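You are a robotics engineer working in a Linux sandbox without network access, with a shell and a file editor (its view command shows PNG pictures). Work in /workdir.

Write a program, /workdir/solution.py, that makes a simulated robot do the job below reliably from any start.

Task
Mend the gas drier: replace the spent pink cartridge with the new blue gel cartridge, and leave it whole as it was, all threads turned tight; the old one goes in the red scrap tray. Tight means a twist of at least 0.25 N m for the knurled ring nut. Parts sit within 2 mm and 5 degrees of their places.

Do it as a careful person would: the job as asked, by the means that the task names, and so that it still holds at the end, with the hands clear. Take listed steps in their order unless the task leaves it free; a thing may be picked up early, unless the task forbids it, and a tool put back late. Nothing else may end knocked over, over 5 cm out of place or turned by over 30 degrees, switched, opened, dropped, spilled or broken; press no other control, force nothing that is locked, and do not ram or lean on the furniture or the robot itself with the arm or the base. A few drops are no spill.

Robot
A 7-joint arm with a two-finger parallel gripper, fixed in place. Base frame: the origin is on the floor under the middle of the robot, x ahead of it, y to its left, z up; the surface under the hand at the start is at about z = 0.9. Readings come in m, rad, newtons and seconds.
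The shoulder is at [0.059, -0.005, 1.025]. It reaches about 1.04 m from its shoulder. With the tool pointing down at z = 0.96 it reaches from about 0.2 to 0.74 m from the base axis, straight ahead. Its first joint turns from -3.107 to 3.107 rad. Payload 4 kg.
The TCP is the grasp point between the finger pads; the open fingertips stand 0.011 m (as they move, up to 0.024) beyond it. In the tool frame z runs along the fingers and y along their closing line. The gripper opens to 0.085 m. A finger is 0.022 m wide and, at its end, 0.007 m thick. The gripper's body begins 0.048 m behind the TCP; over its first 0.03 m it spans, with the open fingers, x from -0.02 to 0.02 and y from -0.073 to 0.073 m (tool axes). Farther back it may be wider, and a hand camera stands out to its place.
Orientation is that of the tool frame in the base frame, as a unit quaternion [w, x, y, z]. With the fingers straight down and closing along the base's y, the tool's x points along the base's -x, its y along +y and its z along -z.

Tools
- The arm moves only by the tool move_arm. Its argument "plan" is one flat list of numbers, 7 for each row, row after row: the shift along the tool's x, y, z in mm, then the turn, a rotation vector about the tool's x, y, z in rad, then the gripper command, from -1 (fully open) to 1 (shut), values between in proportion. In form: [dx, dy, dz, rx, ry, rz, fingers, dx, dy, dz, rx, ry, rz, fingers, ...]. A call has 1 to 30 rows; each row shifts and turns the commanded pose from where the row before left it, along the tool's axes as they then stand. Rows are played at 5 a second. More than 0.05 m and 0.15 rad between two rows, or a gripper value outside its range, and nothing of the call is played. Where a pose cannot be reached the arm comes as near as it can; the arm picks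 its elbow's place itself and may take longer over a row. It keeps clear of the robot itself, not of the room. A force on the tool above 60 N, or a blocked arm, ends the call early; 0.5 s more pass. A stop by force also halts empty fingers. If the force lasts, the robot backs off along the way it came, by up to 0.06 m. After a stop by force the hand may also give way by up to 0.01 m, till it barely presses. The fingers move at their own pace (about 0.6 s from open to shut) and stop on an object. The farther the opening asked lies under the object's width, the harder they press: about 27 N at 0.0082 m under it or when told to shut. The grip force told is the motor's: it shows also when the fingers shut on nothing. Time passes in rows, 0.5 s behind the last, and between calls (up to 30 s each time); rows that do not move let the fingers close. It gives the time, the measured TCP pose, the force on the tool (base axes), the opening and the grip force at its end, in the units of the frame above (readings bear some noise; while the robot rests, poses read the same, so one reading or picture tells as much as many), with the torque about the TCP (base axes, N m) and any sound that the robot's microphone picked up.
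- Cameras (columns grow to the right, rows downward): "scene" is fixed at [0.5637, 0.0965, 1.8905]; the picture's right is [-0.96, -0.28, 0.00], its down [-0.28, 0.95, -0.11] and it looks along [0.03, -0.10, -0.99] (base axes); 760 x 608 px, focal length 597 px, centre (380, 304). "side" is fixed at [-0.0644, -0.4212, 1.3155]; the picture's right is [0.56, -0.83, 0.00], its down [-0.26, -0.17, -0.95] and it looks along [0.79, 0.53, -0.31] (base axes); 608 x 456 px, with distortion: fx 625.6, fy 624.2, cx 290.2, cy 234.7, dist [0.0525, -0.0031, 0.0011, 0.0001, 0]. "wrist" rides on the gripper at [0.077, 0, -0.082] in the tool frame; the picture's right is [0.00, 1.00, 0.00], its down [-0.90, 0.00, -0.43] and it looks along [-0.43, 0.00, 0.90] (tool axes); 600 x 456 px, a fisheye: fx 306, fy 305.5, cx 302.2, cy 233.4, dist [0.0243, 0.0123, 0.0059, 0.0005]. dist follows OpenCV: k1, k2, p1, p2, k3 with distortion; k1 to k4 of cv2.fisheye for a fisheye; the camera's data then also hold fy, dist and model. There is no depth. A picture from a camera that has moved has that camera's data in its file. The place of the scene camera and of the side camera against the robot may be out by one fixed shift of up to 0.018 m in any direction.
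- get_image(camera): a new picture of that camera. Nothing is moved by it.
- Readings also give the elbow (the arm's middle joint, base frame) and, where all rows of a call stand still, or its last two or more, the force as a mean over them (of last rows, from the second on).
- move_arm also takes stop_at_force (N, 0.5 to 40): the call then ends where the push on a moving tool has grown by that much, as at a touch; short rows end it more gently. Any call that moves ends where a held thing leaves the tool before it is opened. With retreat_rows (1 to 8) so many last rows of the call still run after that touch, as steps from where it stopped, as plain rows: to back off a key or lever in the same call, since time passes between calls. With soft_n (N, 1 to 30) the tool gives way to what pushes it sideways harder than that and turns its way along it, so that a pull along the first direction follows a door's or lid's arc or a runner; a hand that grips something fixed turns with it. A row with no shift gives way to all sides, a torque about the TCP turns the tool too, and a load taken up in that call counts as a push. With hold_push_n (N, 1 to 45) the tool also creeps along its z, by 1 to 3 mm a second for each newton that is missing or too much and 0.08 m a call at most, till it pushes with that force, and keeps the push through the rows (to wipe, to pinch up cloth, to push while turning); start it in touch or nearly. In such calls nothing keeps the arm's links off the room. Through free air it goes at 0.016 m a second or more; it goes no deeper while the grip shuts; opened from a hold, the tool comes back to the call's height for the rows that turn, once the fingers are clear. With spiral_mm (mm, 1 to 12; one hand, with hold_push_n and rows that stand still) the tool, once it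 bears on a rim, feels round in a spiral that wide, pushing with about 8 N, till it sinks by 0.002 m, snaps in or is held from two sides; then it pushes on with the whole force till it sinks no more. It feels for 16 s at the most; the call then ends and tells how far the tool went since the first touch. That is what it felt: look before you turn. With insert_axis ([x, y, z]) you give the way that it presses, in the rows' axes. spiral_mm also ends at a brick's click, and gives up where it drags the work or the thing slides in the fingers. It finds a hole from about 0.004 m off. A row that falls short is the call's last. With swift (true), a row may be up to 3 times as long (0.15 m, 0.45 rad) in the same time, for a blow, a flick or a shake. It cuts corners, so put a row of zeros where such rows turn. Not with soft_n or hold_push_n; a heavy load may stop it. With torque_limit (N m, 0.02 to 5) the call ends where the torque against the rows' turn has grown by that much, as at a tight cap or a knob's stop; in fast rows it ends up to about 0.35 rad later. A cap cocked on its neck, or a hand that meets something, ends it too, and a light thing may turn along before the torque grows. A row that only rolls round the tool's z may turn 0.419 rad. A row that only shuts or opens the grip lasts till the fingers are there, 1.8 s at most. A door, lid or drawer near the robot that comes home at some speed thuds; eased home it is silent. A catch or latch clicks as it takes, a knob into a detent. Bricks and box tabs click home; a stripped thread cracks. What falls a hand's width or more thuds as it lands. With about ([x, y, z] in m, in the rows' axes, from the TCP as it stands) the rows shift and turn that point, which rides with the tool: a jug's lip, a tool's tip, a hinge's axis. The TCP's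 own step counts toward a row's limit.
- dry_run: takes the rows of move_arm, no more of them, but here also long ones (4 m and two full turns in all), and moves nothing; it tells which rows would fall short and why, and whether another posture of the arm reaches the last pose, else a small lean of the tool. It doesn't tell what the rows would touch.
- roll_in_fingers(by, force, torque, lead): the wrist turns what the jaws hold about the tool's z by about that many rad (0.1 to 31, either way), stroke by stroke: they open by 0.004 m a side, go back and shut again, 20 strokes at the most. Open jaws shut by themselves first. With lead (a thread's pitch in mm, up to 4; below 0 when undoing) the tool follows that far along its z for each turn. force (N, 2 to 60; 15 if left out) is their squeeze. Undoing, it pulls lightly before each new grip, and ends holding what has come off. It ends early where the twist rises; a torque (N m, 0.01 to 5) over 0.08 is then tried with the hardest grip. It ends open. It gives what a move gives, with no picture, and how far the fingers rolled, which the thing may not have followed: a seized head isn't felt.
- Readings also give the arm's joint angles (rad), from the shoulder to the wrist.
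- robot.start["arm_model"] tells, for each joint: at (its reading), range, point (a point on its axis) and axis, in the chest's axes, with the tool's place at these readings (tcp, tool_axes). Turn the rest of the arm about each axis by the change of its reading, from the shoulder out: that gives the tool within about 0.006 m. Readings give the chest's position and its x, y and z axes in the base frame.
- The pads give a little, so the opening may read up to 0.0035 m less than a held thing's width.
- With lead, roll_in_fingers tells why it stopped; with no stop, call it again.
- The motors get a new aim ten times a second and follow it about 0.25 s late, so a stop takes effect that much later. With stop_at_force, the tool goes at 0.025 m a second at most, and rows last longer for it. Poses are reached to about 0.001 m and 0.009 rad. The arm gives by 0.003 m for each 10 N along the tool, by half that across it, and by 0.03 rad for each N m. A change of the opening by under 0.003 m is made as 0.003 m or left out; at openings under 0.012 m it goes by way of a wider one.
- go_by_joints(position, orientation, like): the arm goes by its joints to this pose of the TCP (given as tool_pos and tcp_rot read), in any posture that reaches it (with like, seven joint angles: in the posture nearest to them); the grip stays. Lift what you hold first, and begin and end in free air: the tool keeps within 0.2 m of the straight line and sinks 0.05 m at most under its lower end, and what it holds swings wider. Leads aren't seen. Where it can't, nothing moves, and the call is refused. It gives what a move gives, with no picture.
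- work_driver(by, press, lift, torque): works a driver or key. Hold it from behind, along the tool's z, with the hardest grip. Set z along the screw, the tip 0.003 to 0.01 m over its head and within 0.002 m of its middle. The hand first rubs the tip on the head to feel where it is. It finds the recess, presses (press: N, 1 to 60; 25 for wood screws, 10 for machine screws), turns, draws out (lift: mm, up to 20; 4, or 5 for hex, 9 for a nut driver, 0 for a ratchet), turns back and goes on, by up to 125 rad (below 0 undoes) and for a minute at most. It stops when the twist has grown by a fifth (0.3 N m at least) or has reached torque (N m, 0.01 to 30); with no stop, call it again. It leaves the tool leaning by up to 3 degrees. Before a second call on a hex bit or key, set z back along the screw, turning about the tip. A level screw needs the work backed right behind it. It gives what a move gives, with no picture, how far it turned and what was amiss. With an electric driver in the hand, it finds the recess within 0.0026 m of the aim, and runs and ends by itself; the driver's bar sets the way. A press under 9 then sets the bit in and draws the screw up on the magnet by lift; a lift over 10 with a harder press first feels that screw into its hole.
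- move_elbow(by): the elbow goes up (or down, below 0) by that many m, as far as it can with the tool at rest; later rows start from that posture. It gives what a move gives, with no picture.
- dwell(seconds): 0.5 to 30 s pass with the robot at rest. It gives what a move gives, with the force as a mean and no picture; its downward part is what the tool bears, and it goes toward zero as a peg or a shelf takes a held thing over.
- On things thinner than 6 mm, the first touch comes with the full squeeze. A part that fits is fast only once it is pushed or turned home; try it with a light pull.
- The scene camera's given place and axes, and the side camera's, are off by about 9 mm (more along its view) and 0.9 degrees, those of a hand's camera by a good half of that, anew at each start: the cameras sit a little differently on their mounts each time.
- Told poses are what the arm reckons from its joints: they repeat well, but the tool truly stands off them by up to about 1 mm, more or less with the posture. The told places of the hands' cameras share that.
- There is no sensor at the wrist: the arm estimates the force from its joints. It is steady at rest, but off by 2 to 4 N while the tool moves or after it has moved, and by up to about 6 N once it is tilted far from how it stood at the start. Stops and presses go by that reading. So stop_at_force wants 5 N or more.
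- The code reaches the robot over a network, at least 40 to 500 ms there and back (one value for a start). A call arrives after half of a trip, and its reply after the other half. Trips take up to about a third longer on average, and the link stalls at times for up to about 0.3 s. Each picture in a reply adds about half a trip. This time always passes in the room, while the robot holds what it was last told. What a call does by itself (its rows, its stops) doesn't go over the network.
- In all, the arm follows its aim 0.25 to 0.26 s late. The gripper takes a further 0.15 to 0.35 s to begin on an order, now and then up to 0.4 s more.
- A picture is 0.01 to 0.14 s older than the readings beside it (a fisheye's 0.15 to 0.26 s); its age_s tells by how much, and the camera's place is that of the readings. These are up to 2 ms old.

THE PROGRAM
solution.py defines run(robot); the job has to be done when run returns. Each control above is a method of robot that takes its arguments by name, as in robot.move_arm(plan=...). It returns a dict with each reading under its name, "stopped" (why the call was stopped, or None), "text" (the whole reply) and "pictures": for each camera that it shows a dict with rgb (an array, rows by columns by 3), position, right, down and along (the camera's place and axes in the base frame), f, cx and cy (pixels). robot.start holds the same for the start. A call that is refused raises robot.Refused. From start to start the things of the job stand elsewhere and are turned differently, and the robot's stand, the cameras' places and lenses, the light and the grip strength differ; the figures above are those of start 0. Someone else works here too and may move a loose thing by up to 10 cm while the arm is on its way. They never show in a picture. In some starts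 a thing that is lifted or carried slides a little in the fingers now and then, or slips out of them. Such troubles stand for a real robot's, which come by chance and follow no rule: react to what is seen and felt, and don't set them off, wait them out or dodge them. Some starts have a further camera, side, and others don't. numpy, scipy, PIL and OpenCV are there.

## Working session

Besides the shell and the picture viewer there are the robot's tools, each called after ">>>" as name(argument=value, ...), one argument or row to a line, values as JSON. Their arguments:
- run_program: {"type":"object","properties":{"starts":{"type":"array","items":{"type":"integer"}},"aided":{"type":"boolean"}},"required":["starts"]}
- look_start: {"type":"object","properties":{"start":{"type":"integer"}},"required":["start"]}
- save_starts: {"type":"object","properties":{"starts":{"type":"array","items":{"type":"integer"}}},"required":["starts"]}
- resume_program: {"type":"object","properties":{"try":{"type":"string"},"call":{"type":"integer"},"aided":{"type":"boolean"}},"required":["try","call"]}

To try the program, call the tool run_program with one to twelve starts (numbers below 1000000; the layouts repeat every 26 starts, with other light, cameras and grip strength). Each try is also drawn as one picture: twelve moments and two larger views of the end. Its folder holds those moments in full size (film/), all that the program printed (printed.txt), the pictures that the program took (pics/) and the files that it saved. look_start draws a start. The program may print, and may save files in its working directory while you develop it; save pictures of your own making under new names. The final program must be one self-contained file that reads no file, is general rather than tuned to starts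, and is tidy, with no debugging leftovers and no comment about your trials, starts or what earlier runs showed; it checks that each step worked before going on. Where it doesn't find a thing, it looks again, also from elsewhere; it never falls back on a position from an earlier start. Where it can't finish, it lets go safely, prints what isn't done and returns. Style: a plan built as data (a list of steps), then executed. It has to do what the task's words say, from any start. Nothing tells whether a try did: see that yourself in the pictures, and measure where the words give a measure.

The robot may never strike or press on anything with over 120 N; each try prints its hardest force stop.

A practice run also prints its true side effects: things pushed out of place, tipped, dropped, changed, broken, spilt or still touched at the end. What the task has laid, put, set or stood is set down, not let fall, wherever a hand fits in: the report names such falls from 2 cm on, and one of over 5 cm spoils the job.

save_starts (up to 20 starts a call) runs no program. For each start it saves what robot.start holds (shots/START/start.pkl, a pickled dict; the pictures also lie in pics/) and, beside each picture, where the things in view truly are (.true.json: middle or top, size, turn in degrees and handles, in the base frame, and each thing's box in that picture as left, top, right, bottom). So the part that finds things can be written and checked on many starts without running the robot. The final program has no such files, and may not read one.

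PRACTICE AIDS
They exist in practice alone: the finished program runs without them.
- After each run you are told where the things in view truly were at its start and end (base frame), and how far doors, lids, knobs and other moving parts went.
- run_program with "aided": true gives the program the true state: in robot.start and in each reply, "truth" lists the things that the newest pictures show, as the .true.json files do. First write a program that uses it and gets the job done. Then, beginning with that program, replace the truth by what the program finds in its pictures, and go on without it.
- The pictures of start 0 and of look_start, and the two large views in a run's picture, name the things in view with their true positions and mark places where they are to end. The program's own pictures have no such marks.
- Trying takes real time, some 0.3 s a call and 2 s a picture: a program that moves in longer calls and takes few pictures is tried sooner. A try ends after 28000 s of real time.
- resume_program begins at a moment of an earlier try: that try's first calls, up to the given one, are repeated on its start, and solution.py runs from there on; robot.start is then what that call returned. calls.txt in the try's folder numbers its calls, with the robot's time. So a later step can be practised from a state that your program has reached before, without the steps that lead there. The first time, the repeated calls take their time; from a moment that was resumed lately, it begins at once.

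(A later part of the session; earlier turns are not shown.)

```bash
cd /workdir && wc -l job.py && sed -n 1,420p job.py
```

```text
1118 job.py
"""Mend the gas drier: swap its spent cartridge for the new one and close it tight again.

Everything is measured with the wrist camera, which is first calibrated on the drier. The ring nut
is turned from the side in short strokes, and it comes off and goes on together with the guard bell.
A part that has been moved is looked for, and one that has fallen over is stood up again.
Lengths are in metres, angles in radians; heights of things are counted from the table.
"""
from collections import namedtuple
from dataclasses import dataclass
from itertools import product

import cv2
import numpy as np
from scipy.optimize import least_squares
from scipy.spatial.transform import Rotation
from scipy.special import expit

rad = np.radians
UP = np.array([0.0, 0.0, 1.0])
QUARTER = np.pi / 2
TABLE = 0.9
TRAVEL = TABLE + 0.175      # the empty hand clears the drier with its pads at this height
LOOKOUT = TABLE + 0.35      # and from here the camera overlooks the table
LEAN = rad(25)              # the wrist camera looks straight down at this lean of the tool
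TOUCH = 6.0                 # force that counts as a touch
TRIES = 7

# Tints, as weights of red, green and blue.
LIGHT, DARK = (0.4, 0.4, 0.2), (-0.4, -0.4, -0.2)
YELLOW, RED = (0.5, 0.5, -1), (1, -0.5, -0.5)


@dataclass(frozen=True)
class Mark:
    """A level circle on a thing, seen as an edge at which a tint rises outward."""
    tint: tuple
    radius: float
    contrast: float
    rough: float = 0.0005       # how far its edge may stray from a circle
    spread: float = 0.08        # by what share its radius may seem off
    arc: float = np.pi          # it shows this far to either side of the point nearest the camera
    thickness: float = 0.0      # set where the edge is the outline of a cylinder


DISC = Mark(YELLOW, 0.012, 0.15)                                # grey middle of the dust cap
DOT = Mark(LIGHT, 0.006, 0.15)                                  # port on either end of a cartridge
DIAL = Mark(DARK, 0.016, 0.8)                                   # face of the gauge
SEAL = Mark(LIGHT, 0.018, 0.5)                                  # O-ring of the empty socket
KNURL = Mark(LIGHT, 0.0293, 0.5, 0.001, 0.01, rad(56), 0.024)   # outline of the ring nut


@dataclass(frozen=True)
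class Part:
    """A round part. Its heights are counted from its foot."""
    name: str
    hue: tuple                  # its colour against the table's: log of red to green and of green to blue
    width: float
    height: float
    band: float                 # length of its coloured middle
    grip: float                 # where the middle of the pads takes it
    mark: Mark
    mark_height: float
    seat: float                 # height of its foot in the drier
    leeway: float               # how well the height of its foot is known in the hand
    slide: float                # how far it may slide in the fingers and still go in straight
    sag: float = 0.0            # how far its loose nut drops when it is lifted

    @property
    def reversible(self):
        return self.mark is DOT


CARTRIDGE = dict(width=0.030, height=0.085, band=0.061, grip=0.059, mark=DOT, mark_height=0.085,
                 seat=0.036, leeway=0.005, slide=0.012)
OLD = Part("spent cartridge", hue=(0.38, -0.14), **CARTRIDGE)
NEW = Part("new cartridge", hue=(-0.3, -0.62), **CARTRIDGE)
CAP = Part("dust cap", hue=(0.2, 1.15), width=0.035, height=0.018, band=0.018, grip=0.025, mark=DISC,
           mark_height=0.018, seat=0.111, leeway=0.004, slide=0.003)
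BELL = Part("bell with nut", hue=None, width=0.042, height=0.090, band=0.0, grip=0.064, mark=KNURL,
            mark_height=0.024, seat=0.048, leeway=0.018, slide=0.018, sag=0.012)

# The drier, in its own axes: the origin is on the cartridge's axis, and x runs along its plate.
PLATE_HEIGHT, SOCKET_HEIGHT, DIAL_HEIGHT = 0.030, 0.050, 0.046
GAUGE = np.array([-0.080, 0.022])
TRAY_SIZE, TRAY_FLOOR, TRAY_RIM = (0.16, 0.12), 0.004, 0.034
NUT_WIDTH, NUT_GRIP, NUT_LEAN = 0.058, 0.054, rad(52)
NUT_TOP = 0.066             # of the nut that rests loose on its thread
PITCH, THREAD_TURNS, STROKE = 0.002, 3.0, rad(60)
TIGHT = 0.5                 # twist to be reached: twice what is asked, as the reading is coarse

# What the hand has to keep clear of, as upright posts: x, y, radius and height.
DRIER_POSTS = np.array(
    [(x, y, 0.006, PLATE_HEIGHT) for x in np.linspace(-0.105, 0.065, 18) for y in np.linspace(-0.055, 0.055, 12)]
    + [(x, 0, 0.008, 0.025) for x in (-0.125, -0.115, 0.075, 0.085)]
    + [(*GAUGE, 0.019, DIAL_HEIGHT), (0, 0, 0.024, SOCKET_HEIGHT)])
TRAY_POSTS = np.array([(0.078 * x, 0.058 * y, 0.003, TRAY_RIM) for along in np.linspace(-1, 1, 25)
                       for x, y in [(along, -1), (along, 1), (-1, along), (1, along)]])

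Circle = namedtuple("Circle", "centre radius")
Layout = namedtuple("Layout", "middle turn")        # of a thing that lies flat
Lie = namedtuple("Lie", "centre axis")              # of a part in any position; the axis points to its top
Grip = namedtuple("Grip", "pos heading lean final_lean final_tilt")


class Setback(Exception):
    """An attempt went wrong and may be repeated."""


class Unfinished(Exception):
    """A step cannot be done."""


def at(xy, z):
    return np.array([xy[0], xy[1], z], float)


def apart(a, b):
    """Distance between places, seen from above."""
    return np.linalg.norm(np.asarray(a)[..., :2] - np.asarray(b)[..., :2], axis=-1)


def unit(vectors):
    return vectors / np.linalg.norm(vectors, axis=-1, keepdims=True)


def way(angle):
    return np.array([np.cos(angle), np.sin(angle), 0.0])


def direction(vector):
    return np.arctan2(vector[1], vector[0])


def wrap(angle):
    return (angle + np.pi) % (2 * np.pi) - np.pi


def attitude(heading, lean):
    """Tool axes with the camera towards heading and the fingers leaning that way from straight down."""
    return Rotation.from_euler("ZYX", [heading, -lean, np.pi]).as_matrix()


# ---------------------------------------------------------------------------------------- seeing

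def tint(rgb, weights):
    return (np.log(rgb + 6) @ weights).astype(np.float32)


def hue(rgb):
    return -np.diff(np.log(rgb + 6), axis=-1)


def blur(image, cells):
    return cv2.GaussianBlur(image, (0, 0), cells)


def clearance(mask, cell):
    """Distance from each cell to the nearest one outside the mask."""
    return cv2.distanceTransform(np.pad(mask, 1).astype(np.uint8), cv2.DIST_L2, 5)[1:-1, 1:-1] * cell


def grid(middle, half, cell):
    """Points of a level square."""
    n = round(half / cell)
    x, y = np.mgrid[-n:n + 1, -n:n + 1] * cell
    return middle + np.dstack([x, y, np.zeros_like(x)])


def ring(radius, width, cell):
    """A kernel that averages over a ring, and the outward direction at each of its cells."""
    offsets = grid(np.zeros(3), radius + 3 * width, cell)[..., :2]
    distance = np.linalg.norm(offsets, axis=-1)
    weight = np.exp(-0.5 * ((distance - radius) / width) ** 2)
    return weight / weight.sum(), offsets / (distance[..., None] + 1e-9)


def peaks(score, points, least, count=4):
    """The best few places of a score map, 4 cm or more apart."""
    for _ in range(count):
        best = np.unravel_index(score.argmax(), score.shape)
        if score[best] < least:
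            return
        yield points[best]
        score = np.where(apart(points, points[best]) < 0.04, -np.inf, score)


def camera_pose(picture, mount):
    """The told pose of the camera, corrected by a shift and a turn in its own axes."""
    axes = np.array([picture["right"], picture["down"], picture["along"]], float).T
    return picture["position"] + axes @ mount[:3], axes @ Rotation.from_rotvec(mount[3:]).as_matrix()


class View:
    """A wrist picture, read on level planes."""
    CELL = 0.002

    def __init__(self, picture, mount):
        self.picture, self.rgb = picture, np.asarray(picture["rgb"], np.float32)
        self.eye, self.axes = camera_pose(picture, mount)

    def colours(self, points):
        """The colour seen at each point; black outside the picture."""
        lens = self.picture
        x, y, z = np.moveaxis((points - self.eye) @ self.axes, -1, 0)
        off_axis = np.hypot(x, y) + 1e-12
        angle = np.arctan2(off_axis, z)
        scale = angle * np.polyval([*lens["dist"][3::-1], 1], angle ** 2) / off_axis
        column, row = lens["f"] * scale * x + lens["cx"], lens["fy"] * scale * y + lens["cy"]
        return cv2.remap(self.rgb, column.astype(np.float32), row.astype(np.float32), cv2.INTER_LINEAR)

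    def likeness(self, part, points):
        """How much the colour at each point is the part's, from 0 to 1; the bell shows by its dark nut."""
        rgb, table = self.colours(points), np.median(self.rgb[::4, ::4], axis=(0, 1))
        if part.hue is None:
            return np.clip(tint(rgb, DARK) - tint(table, DARK) - 0.3, 0, 1) * (rgb.max(axis=-1) > 0)
        off = np.linalg.norm(hue(rgb) - hue(table) - part.hue, axis=-1) / np.linalg.norm(part.hue)
        return np.clip(1.4 - 1.6 * off, 0, 1).astype(np.float32)

    def roundness(self, mark, points, cell, radii):
        """For each radius and point, how well a circle round that point follows the mark's edge."""
        shade = blur(tint(self.colours(points), mark.tint), max(1.6 * mark.rough / cell, 0.8))
        slope = np.stack(np.gradient(shade)) * 0.002 / cell
        slope /= np.linalg.norm(slope, axis=0) + mark.contrast / 2
        rings = [ring(radius, max(mark.rough, 0.7 * cell), cell) for radius in radii]
        return np.array([sum(cv2.filter2D(slope[i], -1, weight * outward[..., i]) for i in (0, 1))
                         for weight, outward in rings])

    def circle(self, mark, guess, search, scales=None):
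        """The mark as seen on the level of guess and within search of it, or None."""
        least, most = mark.radius * np.array(scales or (1 - mark.spread, 1 + mark.spread))
        cell = 0.8 * mark.rough if search < 0.05 else 0.001
        radii = np.arange(least, most + mark.rough / 2, mark.rough)
        points = grid(guess, search + most + 0.003, cell)
        score = np.where(apart(points, guess) <= search, self.roundness(mark, points, cell, radii), -1)
        for centre in peaks(score.max(axis=0), points, 0.1, count=2):
            radius = radii[score[:, apart(points, centre) < cell / 2].argmax()]
            if found := self.trace(mark, centre, radius, least, most):
                return found
        return None

    def trace(self, mark, centre, radius, least, most):
        """Fit a circle to the mark's edge, found along spokes near the given circle."""
        facing = direction(self.eye - centre)
        spokes = np.array([way(facing + a) for a in np.linspace(-mark.arc, mark.arc, 90, endpoint=False)])
        steps, each = np.arange(-25, 26) * mark.rough / 5, np.arange(len(spokes))
        enough = len(spokes) * (0.6 if mark.arc == np.pi else 0.8)
        for _ in range(3):
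            drop = mark.thickness * (spokes @ (self.eye - centre) > radius)
            points = centre + spokes[:, None] * (radius + steps)[:, None] - drop[:, None, None] * UP
            rgb = cv2.GaussianBlur(self.colours(points), (0, 0), sigmaX=4, sigmaY=0.7)
            inner, outer = rgb[:, 5:-15], rgb[:, 15:-5]
            k = ((outer - inner) @ mark.tint).argmax(axis=1)
            rise = (tint(outer, mark.tint) - tint(inner, mark.tint))[each, k]
            edge = points[each, k + 10][(rise > mark.contrast / 3) & (k > 0) & (k < inner.shape[1] - 1)]
            if len(edge) < enough:
                return None
            fit = least_squares(lambda q: apart(edge, q) - np.clip(q[2], least, most), at(centre, radius),
                                loss="cauchy", f_scale=mark.rough / 2, x_scale=0.001)
            centre, radius = at(fit.x, centre[2]), np.clip(fit.x[2], least + 1e-6, most - 1e-6)
        return Circle(centre, radius) if (abs(fit.fun) < mark.rough).sum() >= enough else None

    def bare(self, points):
        """Which points of a grid on the table lie in the widest stretch without any edge."""
        rgb = self.colours(points)
        smooth = np.hypot(*np.gradient(blur(tint(rgb, LIGHT), 1.2))) < 0.02
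        inside = clearance(smooth & (rgb.max(axis=-1) > 8), self.CELL) > 0.008
        _, labels = cv2.connectedComponents(inside.astype(np.uint8), connectivity=4)
        near = apart(points, points[len(points) // 2, len(points) // 2]) < 0.22
        return inside & (labels == np.bincount(labels[inside & near], minlength=1).argmax())

    def find_drier(self, mark, height):
        """How the drier stands: the mark that crowns its axis, with the gauge beside it."""
        points = grid(at(self.eye, TABLE + DIAL_HEIGHT), 0.4, 0.001)
        for dial in peaks(self.roundness(DIAL, points, 0.001, [DIAL.radius])[0], points, 0.25):
            around = grid(at(dial, TABLE + height), 0.12, 0.001)
            score = self.roundness(mark, around, 0.001, [mark.radius])[0]
            beside = abs(apart(around, dial) - np.linalg.norm(GAUGE)) < 0.01
            for guess in peaks(np.where(beside, score, -1), around, 0.3, 2):
                if found := self.circle(mark, guess, 0.004):
                    return Layout(found.centre, direction(dial - found.centre) - direction(GAUGE))
        return None

    def find_tray(self):
        """How the tray stands: an oblong of its size that is red from the table up to its rim."""
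        points = grid(at(self.eye, TABLE), 0.45, self.CELL)
        redness = np.minimum(*(blur(tint(self.colours(points + z * UP), RED), 1) for z in (0, TRAY_RIM)))
        red = redness > np.median(tint(self.rgb[::4, ::4], RED)) + 0.6
        depth = clearance(red, self.CELL)
        if depth.max() < 0.02:
            return None
        _, labels = cv2.connectedComponents((depth > 0.005).astype(np.uint8))
        middle, size, turn = cv2.minAreaRect(points[labels == labels.flat[depth.argmax()], :2].astype(np.float32))
        if np.abs(np.sort(size)[::-1] + 0.011 - TRAY_SIZE).max() > 0.02:
            return None
        return Layout(at(middle, TABLE + TRAY_FLOOR), rad(turn) + QUARTER * (size[0] < size[1]))

    def find_standing(self, part):
        """The foot of the part if it stands on the table: its colour on an upright line, its mark on top."""
        points = grid(at(self.eye, TABLE), 0.45, self.CELL)
        levels = np.linspace(0.2, 0.7, 4) * part.mark_height
        colour = np.mean([self.likeness(part, points + z * UP) for z in levels], axis=0)
        around = cv2.filter2D(self.bare(points).astype(np.float32), -1,
                              ring(0.035 + part.width / 2, 0.006, self.CELL)[0])
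        for guess in peaks(blur(colour, part.width / 5 / self.CELL) * (around > 0.3), points, 0.12, 8):
            if found := self.circle(part.mark, guess + part.mark_height * UP, 0.03):
                return at(found.centre, TABLE)
        return None

    def find_patches(self, part, near):
        """Patches of the part's colour; the clearest and the nearest to a place come first."""
        points = grid(at(self.eye, TABLE + 0.02), 0.45, self.CELL)
        colour = blur(self.likeness(part, points), 0.008 / self.CELL)
        return peaks(np.where(colour > 0.18, colour - 3 * apart(points, near), -9), points, -2, 6)


def coloured(part, lie, eyes, rays):
    """How much of the part's colour each ray meets, from 0 to 1, with soft edges."""
    radius, half, offset = part.width / 2, part.band / 2, eyes - lie.centre
    cos = rays @ lie.axis
    sin = np.sqrt(np.maximum(1 - cos ** 2, 1e-6))
    beside = np.sum(np.cross(rays, lie.axis) * offset, axis=-1) / sin
    along = (offset @ lie.axis - cos * np.sum(offset * rays, axis=-1)) / sin
    chord = cos * np.sqrt(np.maximum(radius ** 2 - beside ** 2, 0))
    if part.band < part.height:     # pale ends: only the side is coloured
        margins = [radius - abs(beside), half * sin - abs(along - chord)]
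    else:                           # coloured all over, but for the mark on its top
        top = offset - half * lie.axis
        top -= rays * (top @ lie.axis / np.minimum(cos, -1e-3))[:, None]
        margins = [radius - abs(beside), half * sin + abs(chord) - abs(along),
                   np.linalg.norm(top, axis=-1) - part.mark.radius]
    return expit(np.array(margins) / 0.001).prod(axis=0)


def fit_lie(part, views, guess):
    """How the part lies near guess, by its coloured outline in several views; None if it is not there."""
    cell = 0.002
    points = np.array([grid(at(guess, TABLE + z), 0.04, cell) for z in (0.012, 0.025, 0.04, 0.055)])
    colour = np.array([blur(np.mean([view.likeness(part, level) for view in views], axis=0), 0.01 / cell)
                       for level in points])
    start = points[np.unravel_index(colour.argmax(), colour.shape)]
    points = grid(start, part.band / 2 + 0.03, cell)
    seen = np.concatenate([view.likeness(part, points).ravel() for view in views])
    eyes = np.repeat([view.eye for view in views], len(seen) // len(views), axis=0)
    rays = unit(np.tile(points.reshape(-1, 3), (len(views), 1)) - eyes)

    def misfit(q):
        return np.append(coloured(part, Lie(q[:3], unit(q[3:])), eyes, rays) - seen, np.linalg.norm(q[3:]) - 1)

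    axes = [unit(UP + 0.05)] + [way(turn) for turn in np.arange(4) * np.pi / 4]
    bounds = [*(start - 0.035), -2, -2, -2], [*(start + 0.035), 2, 2, 2]
    fits = [least_squares(misfit, [*start, *(sense * axis)], bounds=bounds, x_scale=[0.002] * 3 + [0.1] * 3,
                          ftol=1e-3, max_nfev=25) for axis in axes for sense in ([1] if part.reversible else [1, -1])]
    best = min(fits, key=lambda fit: fit.cost).x
    lie = Lie(best[:3], unit(best[3:]))
    model = coloured(part, lie, eyes, rays)
    return lie if model @ seen > 0.6 * (model @ model) > 10 else None


def calibrate(sightings):
    """The correction of the camera's mount that makes all sightings of each mark agree, and the misfit."""
    marks = list(dict.fromkeys(mark for _, mark, _ in sightings))

    def misfit(q):
        errors = [q[:3] / 0.008, q[3:6] / 0.01]
        for view, mark, seen in sightings:
            eye, axes = camera_pose(view.picture, q[:6])
            ray = axes @ view.axes.T @ (seen.centre - view.eye)
            scale = (seen.centre[2] - eye[2]) / ray[2]
            place = q[6:].reshape(-1, 2)[marks.index(mark)]
            errors += [((eye + scale * ray)[:2] - place) / 0.0004, [(scale * seen.radius - mark.radius) / 0.00015]]
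        return np.concatenate(errors)

    places = [next(seen.centre[:2] for _, m, seen in sightings if m == mark) for mark in marks]
    fit = least_squares(misfit, np.concatenate([np.zeros(6), *places]), x_scale=0.001)
    return fit.x[:6], np.sqrt(np.mean(fit.fun[6:] ** 2))


# ---------------------------------------------------------------------------------------- moving

class Arm:
    """Moves the middle of the finger pads; the tool's attitude is a heading and a lean."""
    SHOULDER = np.array([0.06, 0.0, 1.025])
    UPPER, FORE, HAND = 0.421, 0.314, 0.315     # shoulder to elbow to wrist to the pads
    PADS = 0.005                                # the middle of the pads lies this far beyond the TCP
    TIP, HALF_FINGER = 0.019, 0.011             # and the fingers reach this far beyond it and beside it
    OPEN = 0.085

    def __init__(self, robot):
        self.robot, self.reply, self.fingers = robot, robot.start, -1.0
        self.heading = self.bearing(self.reply["tool_pos"]) + self.reply["joint angles"][6]
        self.adopt()

    def bearing(self, place):
        return direction(place - self.SHOULDER)

    def measured(self):
        axes = Rotation.from_quat(np.roll(self.reply["tcp_rot"], -1)).as_matrix()
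        return self.reply["tool_pos"] + self.PADS * axes[:, 2], axes

    def adopt(self, share=1.0):
        """Rows are relative, so draw the reckoned pose towards the measured one."""
        pos, axes = self.measured()
        if share < 1:
            pos = self.pos + share * (pos - self.pos)
            turn = Rotation.from_matrix(axes @ self.axes.T).as_rotvec()
            axes = Rotation.from_rotvec(share * turn).as_matrix() @ self.axes
        else:
            self.heading += wrap(np.arctan2(axes[0, 1], -axes[1, 1]) - self.heading)
            self.lean = np.arctan2(axes[2, 0], -axes[2, 2])
        self.pos, self.axes = pos, axes

    def ease(self, pos, heading, lean):
        """How far the joints stay from their limits at a pose; below zero it is out of reach."""
        axes, a, b = attitude(heading, lean), self.UPPER, self.FORE
        wrist = pos - self.HAND * axes[:, 2] - self.SHOULDER
        span = np.linalg.norm(wrist)
        if not a - b < span < a + b:
            return -1 - abs(span - a)
        elbow = np.arccos((span ** 2 - a * a - b * b) / (2 * a * b))
        rise = np.arcsin(wrist[2] / span) - np.arccos((span ** 2 + b * b - a * a) / (2 * span * b))
```

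```bash
cd /workdir && sed -n 420,800p job.py
```

```text
        rise = np.arcsin(wrist[2] / span) - np.arccos((span ** 2 + b * b - a * a) / (2 * span * b))
        forearm = np.cos(rise) * way(direction(wrist)) + np.sin(rise) * UP
        bend, hinge = np.arccos(forearm @ axes[:, 2]), np.cross(forearm, axes[:, 2])
        roll = np.arctan2(hinge @ axes[:, 0], -hinge @ axes[:, 1])
        return min(2.53 - elbow, elbow - 0.3, 2.04 - bend, bend - 0.25, 3.05 - abs(roll))

    @staticmethod
    def room(pos, heading, lean, opening, posts):
        """The gap between the hand, taken as a bunch of balls, and the nearest of the posts."""
        finger = [(x, 0.004, z, 0.0045) for x in (-0.007, 0, 0.007) for z in (0.015, 0.003, -0.009)]
        finger += [(0, 0.008, -0.025, 0.013), (0, 0.014, -0.045, 0.016)]
        balls = [(x, side * (opening / 2 + y), z, radius) for x, y, z, radius in finger for side in (-1, 1)]
        balls += [(0, side * 0.048, -0.07, 0.022) for side in (-1, 1)] + [(0.083, 0, -0.1, 0.028)]
        balls = np.array(balls + [(0, 0, -z, 0.044) for z in np.arange(0.1, 0.32, 0.035)])
        centres = (pos + balls[:, :3] @ attitude(heading, lean).T)[:, None]
        gaps = np.maximum(apart(centres, posts) - posts[:, 2], centres[..., 2] - TABLE - posts[:, 3])
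        return (gaps - balls[:, 3:]).min()

    def play(self, pos, heading, lean, step, **limits):
        """Go straight to a pose, starting and ending gently. Returns why it stopped short, or None."""
        swing = np.array([heading - self.heading, lean - self.lean])
        count = int(np.ceil(max(np.linalg.norm(pos - self.pos) / step, np.linalg.norm(swing) / 0.13, 0.5)))
        shares = np.cumsum([0.5, *[1] * (count - 1), 0.4, 0.1, 0]) / count
        tcp, axes, rows = self.pos - self.PADS * self.axes[:, 2], self.axes, []
        for share in shares:
            next_axes = attitude(*([self.heading, self.lean] + share * swing))
            next_tcp = self.pos + share * (pos - self.pos) - self.PADS * next_axes[:, 2]
            rows.append([*(1000 * (next_tcp - tcp) @ axes),
                         *Rotation.from_matrix(axes.T @ next_axes).as_rotvec(), self.fingers])
            tcp, axes = next_tcp, next_axes
        self.pos, self.axes, self.heading, self.lean = pos, axes, heading, lean
        for first in range(0, len(rows), 30):
            self.reply = self.robot.move_arm(plan=np.ravel(rows[first:first + 30]).tolist(), **limits)
            if self.reply["stopped"]:
                self.adopt()
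                return self.reply["stopped"]
        return None

    def go(self, pos, heading=None, lean=None, step=0.035, within=0.005):
        """Move through free air."""
        heading, lean = self.heading if heading is None else heading, self.lean if lean is None else lean
        for _ in range(2):
            if stopped := self.play(pos, heading, lean, step):
                raise Setback(f"the arm was stopped ({stopped})")
            if np.linalg.norm(self.measured()[0] - pos) < 0.002:
                return self.adopt(0.5)
            self.adopt()
        if np.linalg.norm(self.pos - pos) > within:
            raise Setback("the arm fell short of its aim")

    def swing(self, pos, heading, lean):
        """Go by the joints to a pose high above everything, into the posture with the elbow upright."""
        axes, bearing = attitude(heading, lean), self.bearing(pos)
        self.reply = self.robot.go_by_joints(position=(pos - self.PADS * axes[:, 2]).tolist(),
                                             orientation=np.roll(Rotation.from_matrix(axes).as_quat(), 1).tolist(),
                                             like=[bearing, 0.1, 0.0, 1.3, 0.0, 1.4, heading - bearing])
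        self.heading = heading
        self.adopt()
        if self.reply["stopped"]:
            raise Setback(f"the arm was stopped ({self.reply['stopped']})")

    def feel(self, pos, step, force=TOUCH):
        """Go to a place or until something is touched, and tell whether it was."""
        return bool(self.play(pos, self.heading, self.lean, step, stop_at_force=force))

    def lower(self, z, step=0.005):
        return self.feel(at(self.pos, z), step)

    def rise(self, z):
        if self.pos[2] < z - 0.003:
            self.go(at(self.pos, z), step=0.025, within=0.06)

    def jaws(self, width):
        self.fingers = 1 - 2 * min(width, self.OPEN) / self.OPEN
        self.reply = self.robot.move_arm(plan=[0.0] * 6 + [self.fingers])

    def holds(self, width):
        return self.fingers > 0.9 and abs(self.reply["opening"] - width) < 0.004


# --------------------------------------------------------------------------------------- the job

class Job:
    def __init__(self, robot):
        self.robot, self.arm = robot, Arm(robot)
        self.mount = np.zeros(6)            # correction of the wrist camera's told pose
        self.drier = self.drier_turn = None # its axis and its turn, as seen last
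        self.tray = None                    # its layout, as seen last
        self.stack = [OLD, CAP, BELL]       # what is in the drier, from below
        self.places = {}                    # the feet of the other parts
        self.cells = self.free = None       # map of bare table round the drier
        self.held = self.hold = None        # the part in the hand, and its foot in the tool's axes
        self.held_radius = None             # true radius of its mark, as this camera sees it
        self.shunned = []                   # headings at which the hand has met something
        self.undone = 0.0                   # how far the nut has been turned back

    # What is where

    def foot(self, part):
        return at(self.drier, TABLE + part.seat) if part in self.stack else self.places[part]

    def site(self, part):
        if part in self.stack:
            return "drier"
        if apart(self.places[part], self.tray.middle) < 0.035:
            return "tray"
        return "table" if self.places[part][2] < TABLE + 0.002 else None

    def crown(self):
        """The mark that shows the drier's axis from above, and its height."""
        shown = [part for part in self.stack if part is not BELL]
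        return (shown[-1].mark, shown[-1].seat + shown[-1].mark_height) if shown else (SEAL, SOCKET_HEIGHT)

    def posts(self, but):
        """Everything on the table but one part, as upright posts."""
        posts = [[(*self.foot(part)[:2], max(part.width / 2, part.mark.radius), self.foot(part)[2] - TABLE + part.height)]
                 for part in [*self.stack, *self.places] if part is not but]
        for (middle, turn), own in [(Layout(self.drier, self.drier_turn), DRIER_POSTS), (self.tray, TRAY_POSTS)]:
            places = middle + own[:, :2] @ [way(turn), way(turn + QUARTER)]
            posts.append(np.hstack([places[:, :2], own[:, 2:]]))
        return np.vstack(posts)

    def carry_height(self, part):
        """Height of the pads at which the part clears everything, however far it slides."""
        return max(TRAVEL, TABLE + self.posts(part)[:, 3].max() + part.height + part.sag + 0.025)

    def merit(self, part, pos, heading, lean, posts, opening, short=0.0):
        """How good a pose is for taking or leaving a part, up to 1; below zero it will not do."""
        high = at(pos, max(TRAVEL, TABLE + posts[:, 3].max() + part.height + part.sag + 0.025))
        ease = min(self.arm.ease(place, heading, lean) for place in (pos, high, high - short * way(heading)))
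        shares = min(ease / 0.35, 1), min(self.arm.room(pos, heading, lean, opening, posts) / 0.012, 1)
        return min(shares) + 0.01 * sum(shares) - any(abs(wrap(heading - other)) < 0.4 for other in self.shunned)

    def stance(self, part, foot, lean, short=0.0):
        """The best heading for taking or leaving a part that stands on foot, and its merit."""
        posts, pos = self.posts(part), foot + part.grip * UP
        headings = self.arm.bearing(foot) + rad([*range(0, -110, -5), *range(5, 110, 5)])
        merits = [self.merit(part, pos, heading, lean, posts, part.width + 0.024, short) for heading in headings]
        return headings[np.argmax(merits)], max(merits)

    def parking_spot(self):
        """A place on bare table, near the drier, with room for the hand between the tall things."""
        room = clearance(self.free, View.CELL)
        reach, drier_reach = apart(self.cells, Arm.SHOULDER), apart(self.drier, Arm.SHOULDER)
        gap = np.min([apart(self.cells, place) for place in [self.drier, *self.places.values()]], axis=0)
        cost = (apart(self.cells, self.drier) + np.maximum(reach - drier_reach, 0) + 2 * np.maximum(0.42 - reach, 0)
                - 3 * np.minimum(room, 0.06) - 2 * np.minimum(gap, 0.15))
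        usable = (room > 0.04) & (gap > 0.125) & (reach > 0.36) & (reach < min(drier_reach + 0.12, 0.68))
        if not usable.any():
            raise Unfinished("there is no room on the table")
        return self.cells[usable][cost[usable].argmin()]

    # Looking

    def look(self):
        return View(self.robot.get_image(camera="wrist")["pictures"]["wrist"], self.mount)

    def overlook(self, bearing, reach=0.45):
        arm = self.arm
        arm.rise(LOOKOUT)
        bearing = np.clip(bearing, -2.4, 2.4)
        arm.swing(at(arm.SHOULDER + reach * way(bearing), LOOKOUT), bearing, LEAN)

    def scan(self, name, near):
        """Views from high up, from one place after another, for as long as more are asked for."""
        bearing = self.arm.bearing(near)
        for aside, reach in [(0, 0.45), (-25, 0.5), (25, 0.5), (0, 0.58), (-50, 0.45), (50, 0.45), (0, 0.38),
                             (-80, 0.45), (80, 0.45)]:
            self.overlook(bearing + rad(aside), reach)
            yield self.look()
        raise Unfinished(f"the {name} was not found")

    def note_tray(self, view):
        found = view.find_tray()
        self.tray = found or self.tray
        return bool(found)

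    def note_drier(self, view):
        """Look for the drier all over a view."""
        if found := view.find_drier(*self.crown()):
            self.drier, self.drier_turn = found
        return bool(found)

    def see_drier(self, view, search=0.03):
        """Measure the drier's axis near where it was."""
        mark, height = self.crown()
        if found := view.circle(mark, at(self.drier, TABLE + height), search):
            self.drier = found.centre
        return bool(found)

    def seek_drier(self):
        any(map(self.note_drier, self.scan("drier", self.arm.pos if self.drier is None else self.drier)))

    def see(self, part, search):
        """Measure a standing part from above, and tell whether it was seen."""
        view = self.look()
        self.note_tray(view)
        if part in self.stack:
            return self.see_drier(view, search) and (part is not BELL or self.nut_on_drier(view))
        foot = self.places[part]
        if found := view.circle(part.mark, foot + part.mark_height * UP, search):
            self.places[part] = at(found.centre, foot[2])
        return bool(found)

    def nut_on_drier(self, view):
        return bool(view.circle(KNURL, at(self.drier, TABLE + NUT_TOP), 0.004, (0.94, 1.06)))

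    def examine(self, part, guess, z):
        """How a part lies near guess, from three views round it with the pads at z; None if it is not there."""
        arm, views = self.arm, []
        heading = arm.bearing(guess)
        arm.rise(z)
        for side in (2, 1, -1):
            pos = at(guess, z) - 0.035 * way(heading) + 0.075 * way(heading + side * QUARTER)
            if arm.ease(pos, heading, LEAN) < 0.05:
                continue
            arm.go(pos, heading, LEAN, within=0.06)
            views.append(self.look())
            self.note_tray(views[-1])
        return fit_lie(part, views, guess) if len(views) > 1 else None

    def seek(self, part):
        """Find a part that is not where it was thought to be, and get it to stand."""
        near, examined = self.foot(part), []
        for view in self.scan(part.name, near):
            if self.note_drier(view) and (self.nut_on_drier(view) if part is BELL else part in self.stack):
                return self.record(part, None)
            if (foot := view.find_standing(part)) is not None:
                return self.record(part, foot)
            for patch in view.find_patches(part, near) if part.hue else []:
                if not any(apart(patch, other) < 0.03 for other in examined):
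                    examined.append(patch)
                    if lie := self.examine(part, patch, LOOKOUT):
                        return self.stand_up(part, lie.centre)

    def record(self, part, foot):
        """Note that a part stands on foot; with None, that it is in the drier."""
        self.forget(part)
        if foot is None:
            self.stack.append(part)
        else:
            self.places[part] = foot

    def forget(self, part):
        self.stack = [other for other in self.stack if other is not part]
        self.places.pop(part, None)

    def survey(self):
        """Find the drier, calibrate the camera on its cap and gauge, and map the table round it."""
        arm = self.arm
        arm.jaws(arm.OPEN)
        for attempt in range(3):
            self.seek_drier()
            views, sightings = [], []
            for aside, lean, height in [(60, 25, 0.2), (0, 25, 0.25), (-70, 25, 0.18), (-50, 52, 0.18)]:
                arm.go(at(self.drier, TABLE + height + 0.01 * attempt), arm.bearing(self.drier) + rad(aside), rad(lean))
                views.append(self.look())
                if disc := views[-1].circle(DISC, self.drier, 0.035, (0.85, 1.18)):
                    sightings.append((views[-1], DISC, disc))
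                    dial = views[-1].circle(DIAL, at(disc.centre, TABLE + DIAL_HEIGHT), 0.11, (0.9, 1.12))
                    if dial and abs(apart(dial.centre, disc.centre) - np.linalg.norm(GAUGE)) < 0.015:
                        sightings.append((views[-1], DIAL, dial))
            if sum(mark is DISC for _, mark, _ in sightings) == len(views):
                mount, misfit = calibrate(sightings)
                if misfit < 2:
                    self.mount = mount
                    return self.map_table([View(view.picture, mount) for view in views])
        raise Unfinished("the camera could not be calibrated")

    def map_table(self, views):
        """Find the new cartridge and the tray, and note where the table is bare."""
        for view in self.scan("new cartridge or the scrap tray", self.drier):
            views.append(view)
            self.note_drier(view)
            self.note_tray(view)
            if NEW not in self.places and (foot := view.find_standing(NEW)) is not None:
                self.places[NEW] = foot
            if NEW in self.places and self.tray:
                break
        self.cells = grid(at(self.drier, TABLE), 0.35, View.CELL)
        self.free = np.any([view.bare(self.cells) for view in views], axis=0)

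    # Taking and leaving

    def find(self, part, lean):
        """Bring the hand over a part and measure it, wherever it has got to."""
        for attempt in range(TRIES):
            foot = self.foot(part)
            heading = self.stance(part, foot, lean)[0] - 0.15 * attempt
            self.arm.go(at(foot, TRAVEL), heading, lean)
            if self.see(part, 0.035):
                return
            self.seek(part)
        raise Unfinished(f"the {part.name} was not seen from close by")

    def descend(self, z):
        """Take the open fingers down round a part."""
        arm = self.arm
        if arm.lower(z):
            if arm.pos[2] > z + 0.004:
                self.shunned.append(arm.heading)
                raise Setback("the hand met something on the way down")
            arm.go(arm.pos + 0.0015 * UP)

    def take(self, part, foot):
        arm = self.arm
        arm.jaws(0)
        if not arm.holds(part.width):
            raise Setback("the fingers missed it")
        self.held_radius = part.mark.radius
        if part is not BELL and (seen := self.look().circle(part.mark, foot + part.mark_height * UP, 0.006)):
            foot, self.held_radius = at(seen.centre, foot[2]), seen.radius
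        pos, axes = arm.measured()
        self.held, self.hold = part, (foot - pos) @ axes

    def pick(self, part):
        arm, foot = self.arm, self.foot(part)
        arm.go(at(foot, TRAVEL), self.stance(part, foot, arm.lean)[0])
        arm.jaws(part.width + 0.024)
        self.descend(foot[2] + part.height + 0.035)
        if not self.see(part, 0.008):
            raise Setback("it is no longer there")
        foot = self.foot(part)
        arm.feel(at(foot, arm.pos[2]), 0.004)
        self.descend(foot[2] + part.grip)
        self.take(part, foot)
        self.lift()

    def lift(self):
        """Lift the held part, at first gently and without forcing it."""
        arm, part = self.arm, self.held
        if arm.feel(arm.pos + 0.016 * UP, 0.002, force=9):
            raise Setback("it did not come away")
        self.forget(part)
        arm.rise(self.carry_height(part))

    def held_foot(self):
        pos, axes = self.arm.measured()
        return pos + axes @ self.hold

    def height_for(self, foot_z):
        """Height of the pads that puts the held part's foot at foot_z."""
        return foot_z - (self.arm.axes @ self.hold)[2]

    def check_hold(self, view):
        """Measure how the part sits in the fingers now, and tell whether that is still well."""
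        part = self.held
        if not self.arm.holds(part.width):
            raise Setback("it slipped out of the fingers")
        pos, axes = self.arm.measured()
        foot, lift = self.held_foot(), (part.mark_height - part.sag) * UP
        if seen := view.circle(part.mark, foot + lift, 0.015, (0.62 if part.mark is DOT else 0.8, 1.08)):
            now = view.eye + (seen.centre - view.eye) * self.held_radius / seen.radius - lift
            self.hold = (now - pos) @ axes
            return apart(now, foot) < 0.004 and pos[2] - now[2] < part.grip + part.slide
        return True

    def approach(self, foot, short):
        """Carry the part to just short of where it is to stand, so that the camera sees both."""
        arm, z = self.arm, self.carry_height(self.held)
        arm.rise(z)
        heading = self.stance(self.held, foot, arm.lean, short)[0]
        arm.go(at(foot, z) - short * way(heading), heading, within=0.03)
        return self.look()

    def set_down(self, foot, hover):
        """Centre the held part over a place from a height of hover on, and lower it until it bears."""
        arm, part = self.arm, self.held
        arm.go(at(foot - arm.axes @ self.hold, arm.pos[2]), step=0.02)
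        touched = arm.lower(self.height_for(foot[2] + hover))
        for _ in range(2):
            error = at(foot - self.held_foot(), 0)
            if not touched and np.linalg.norm(error) > 0.0003:
                touched = arm.play(arm.pos + error, arm.heading, arm.lean, 0.002)
        touched = touched or arm.lower(self.height_for(foot[2] - part.leeway - 0.003), step=0.002)
        if not arm.holds(part.width):
            raise Setback("it slipped out of the fingers")
        return bool(touched)

    def release(self):
        arm = self.arm
```

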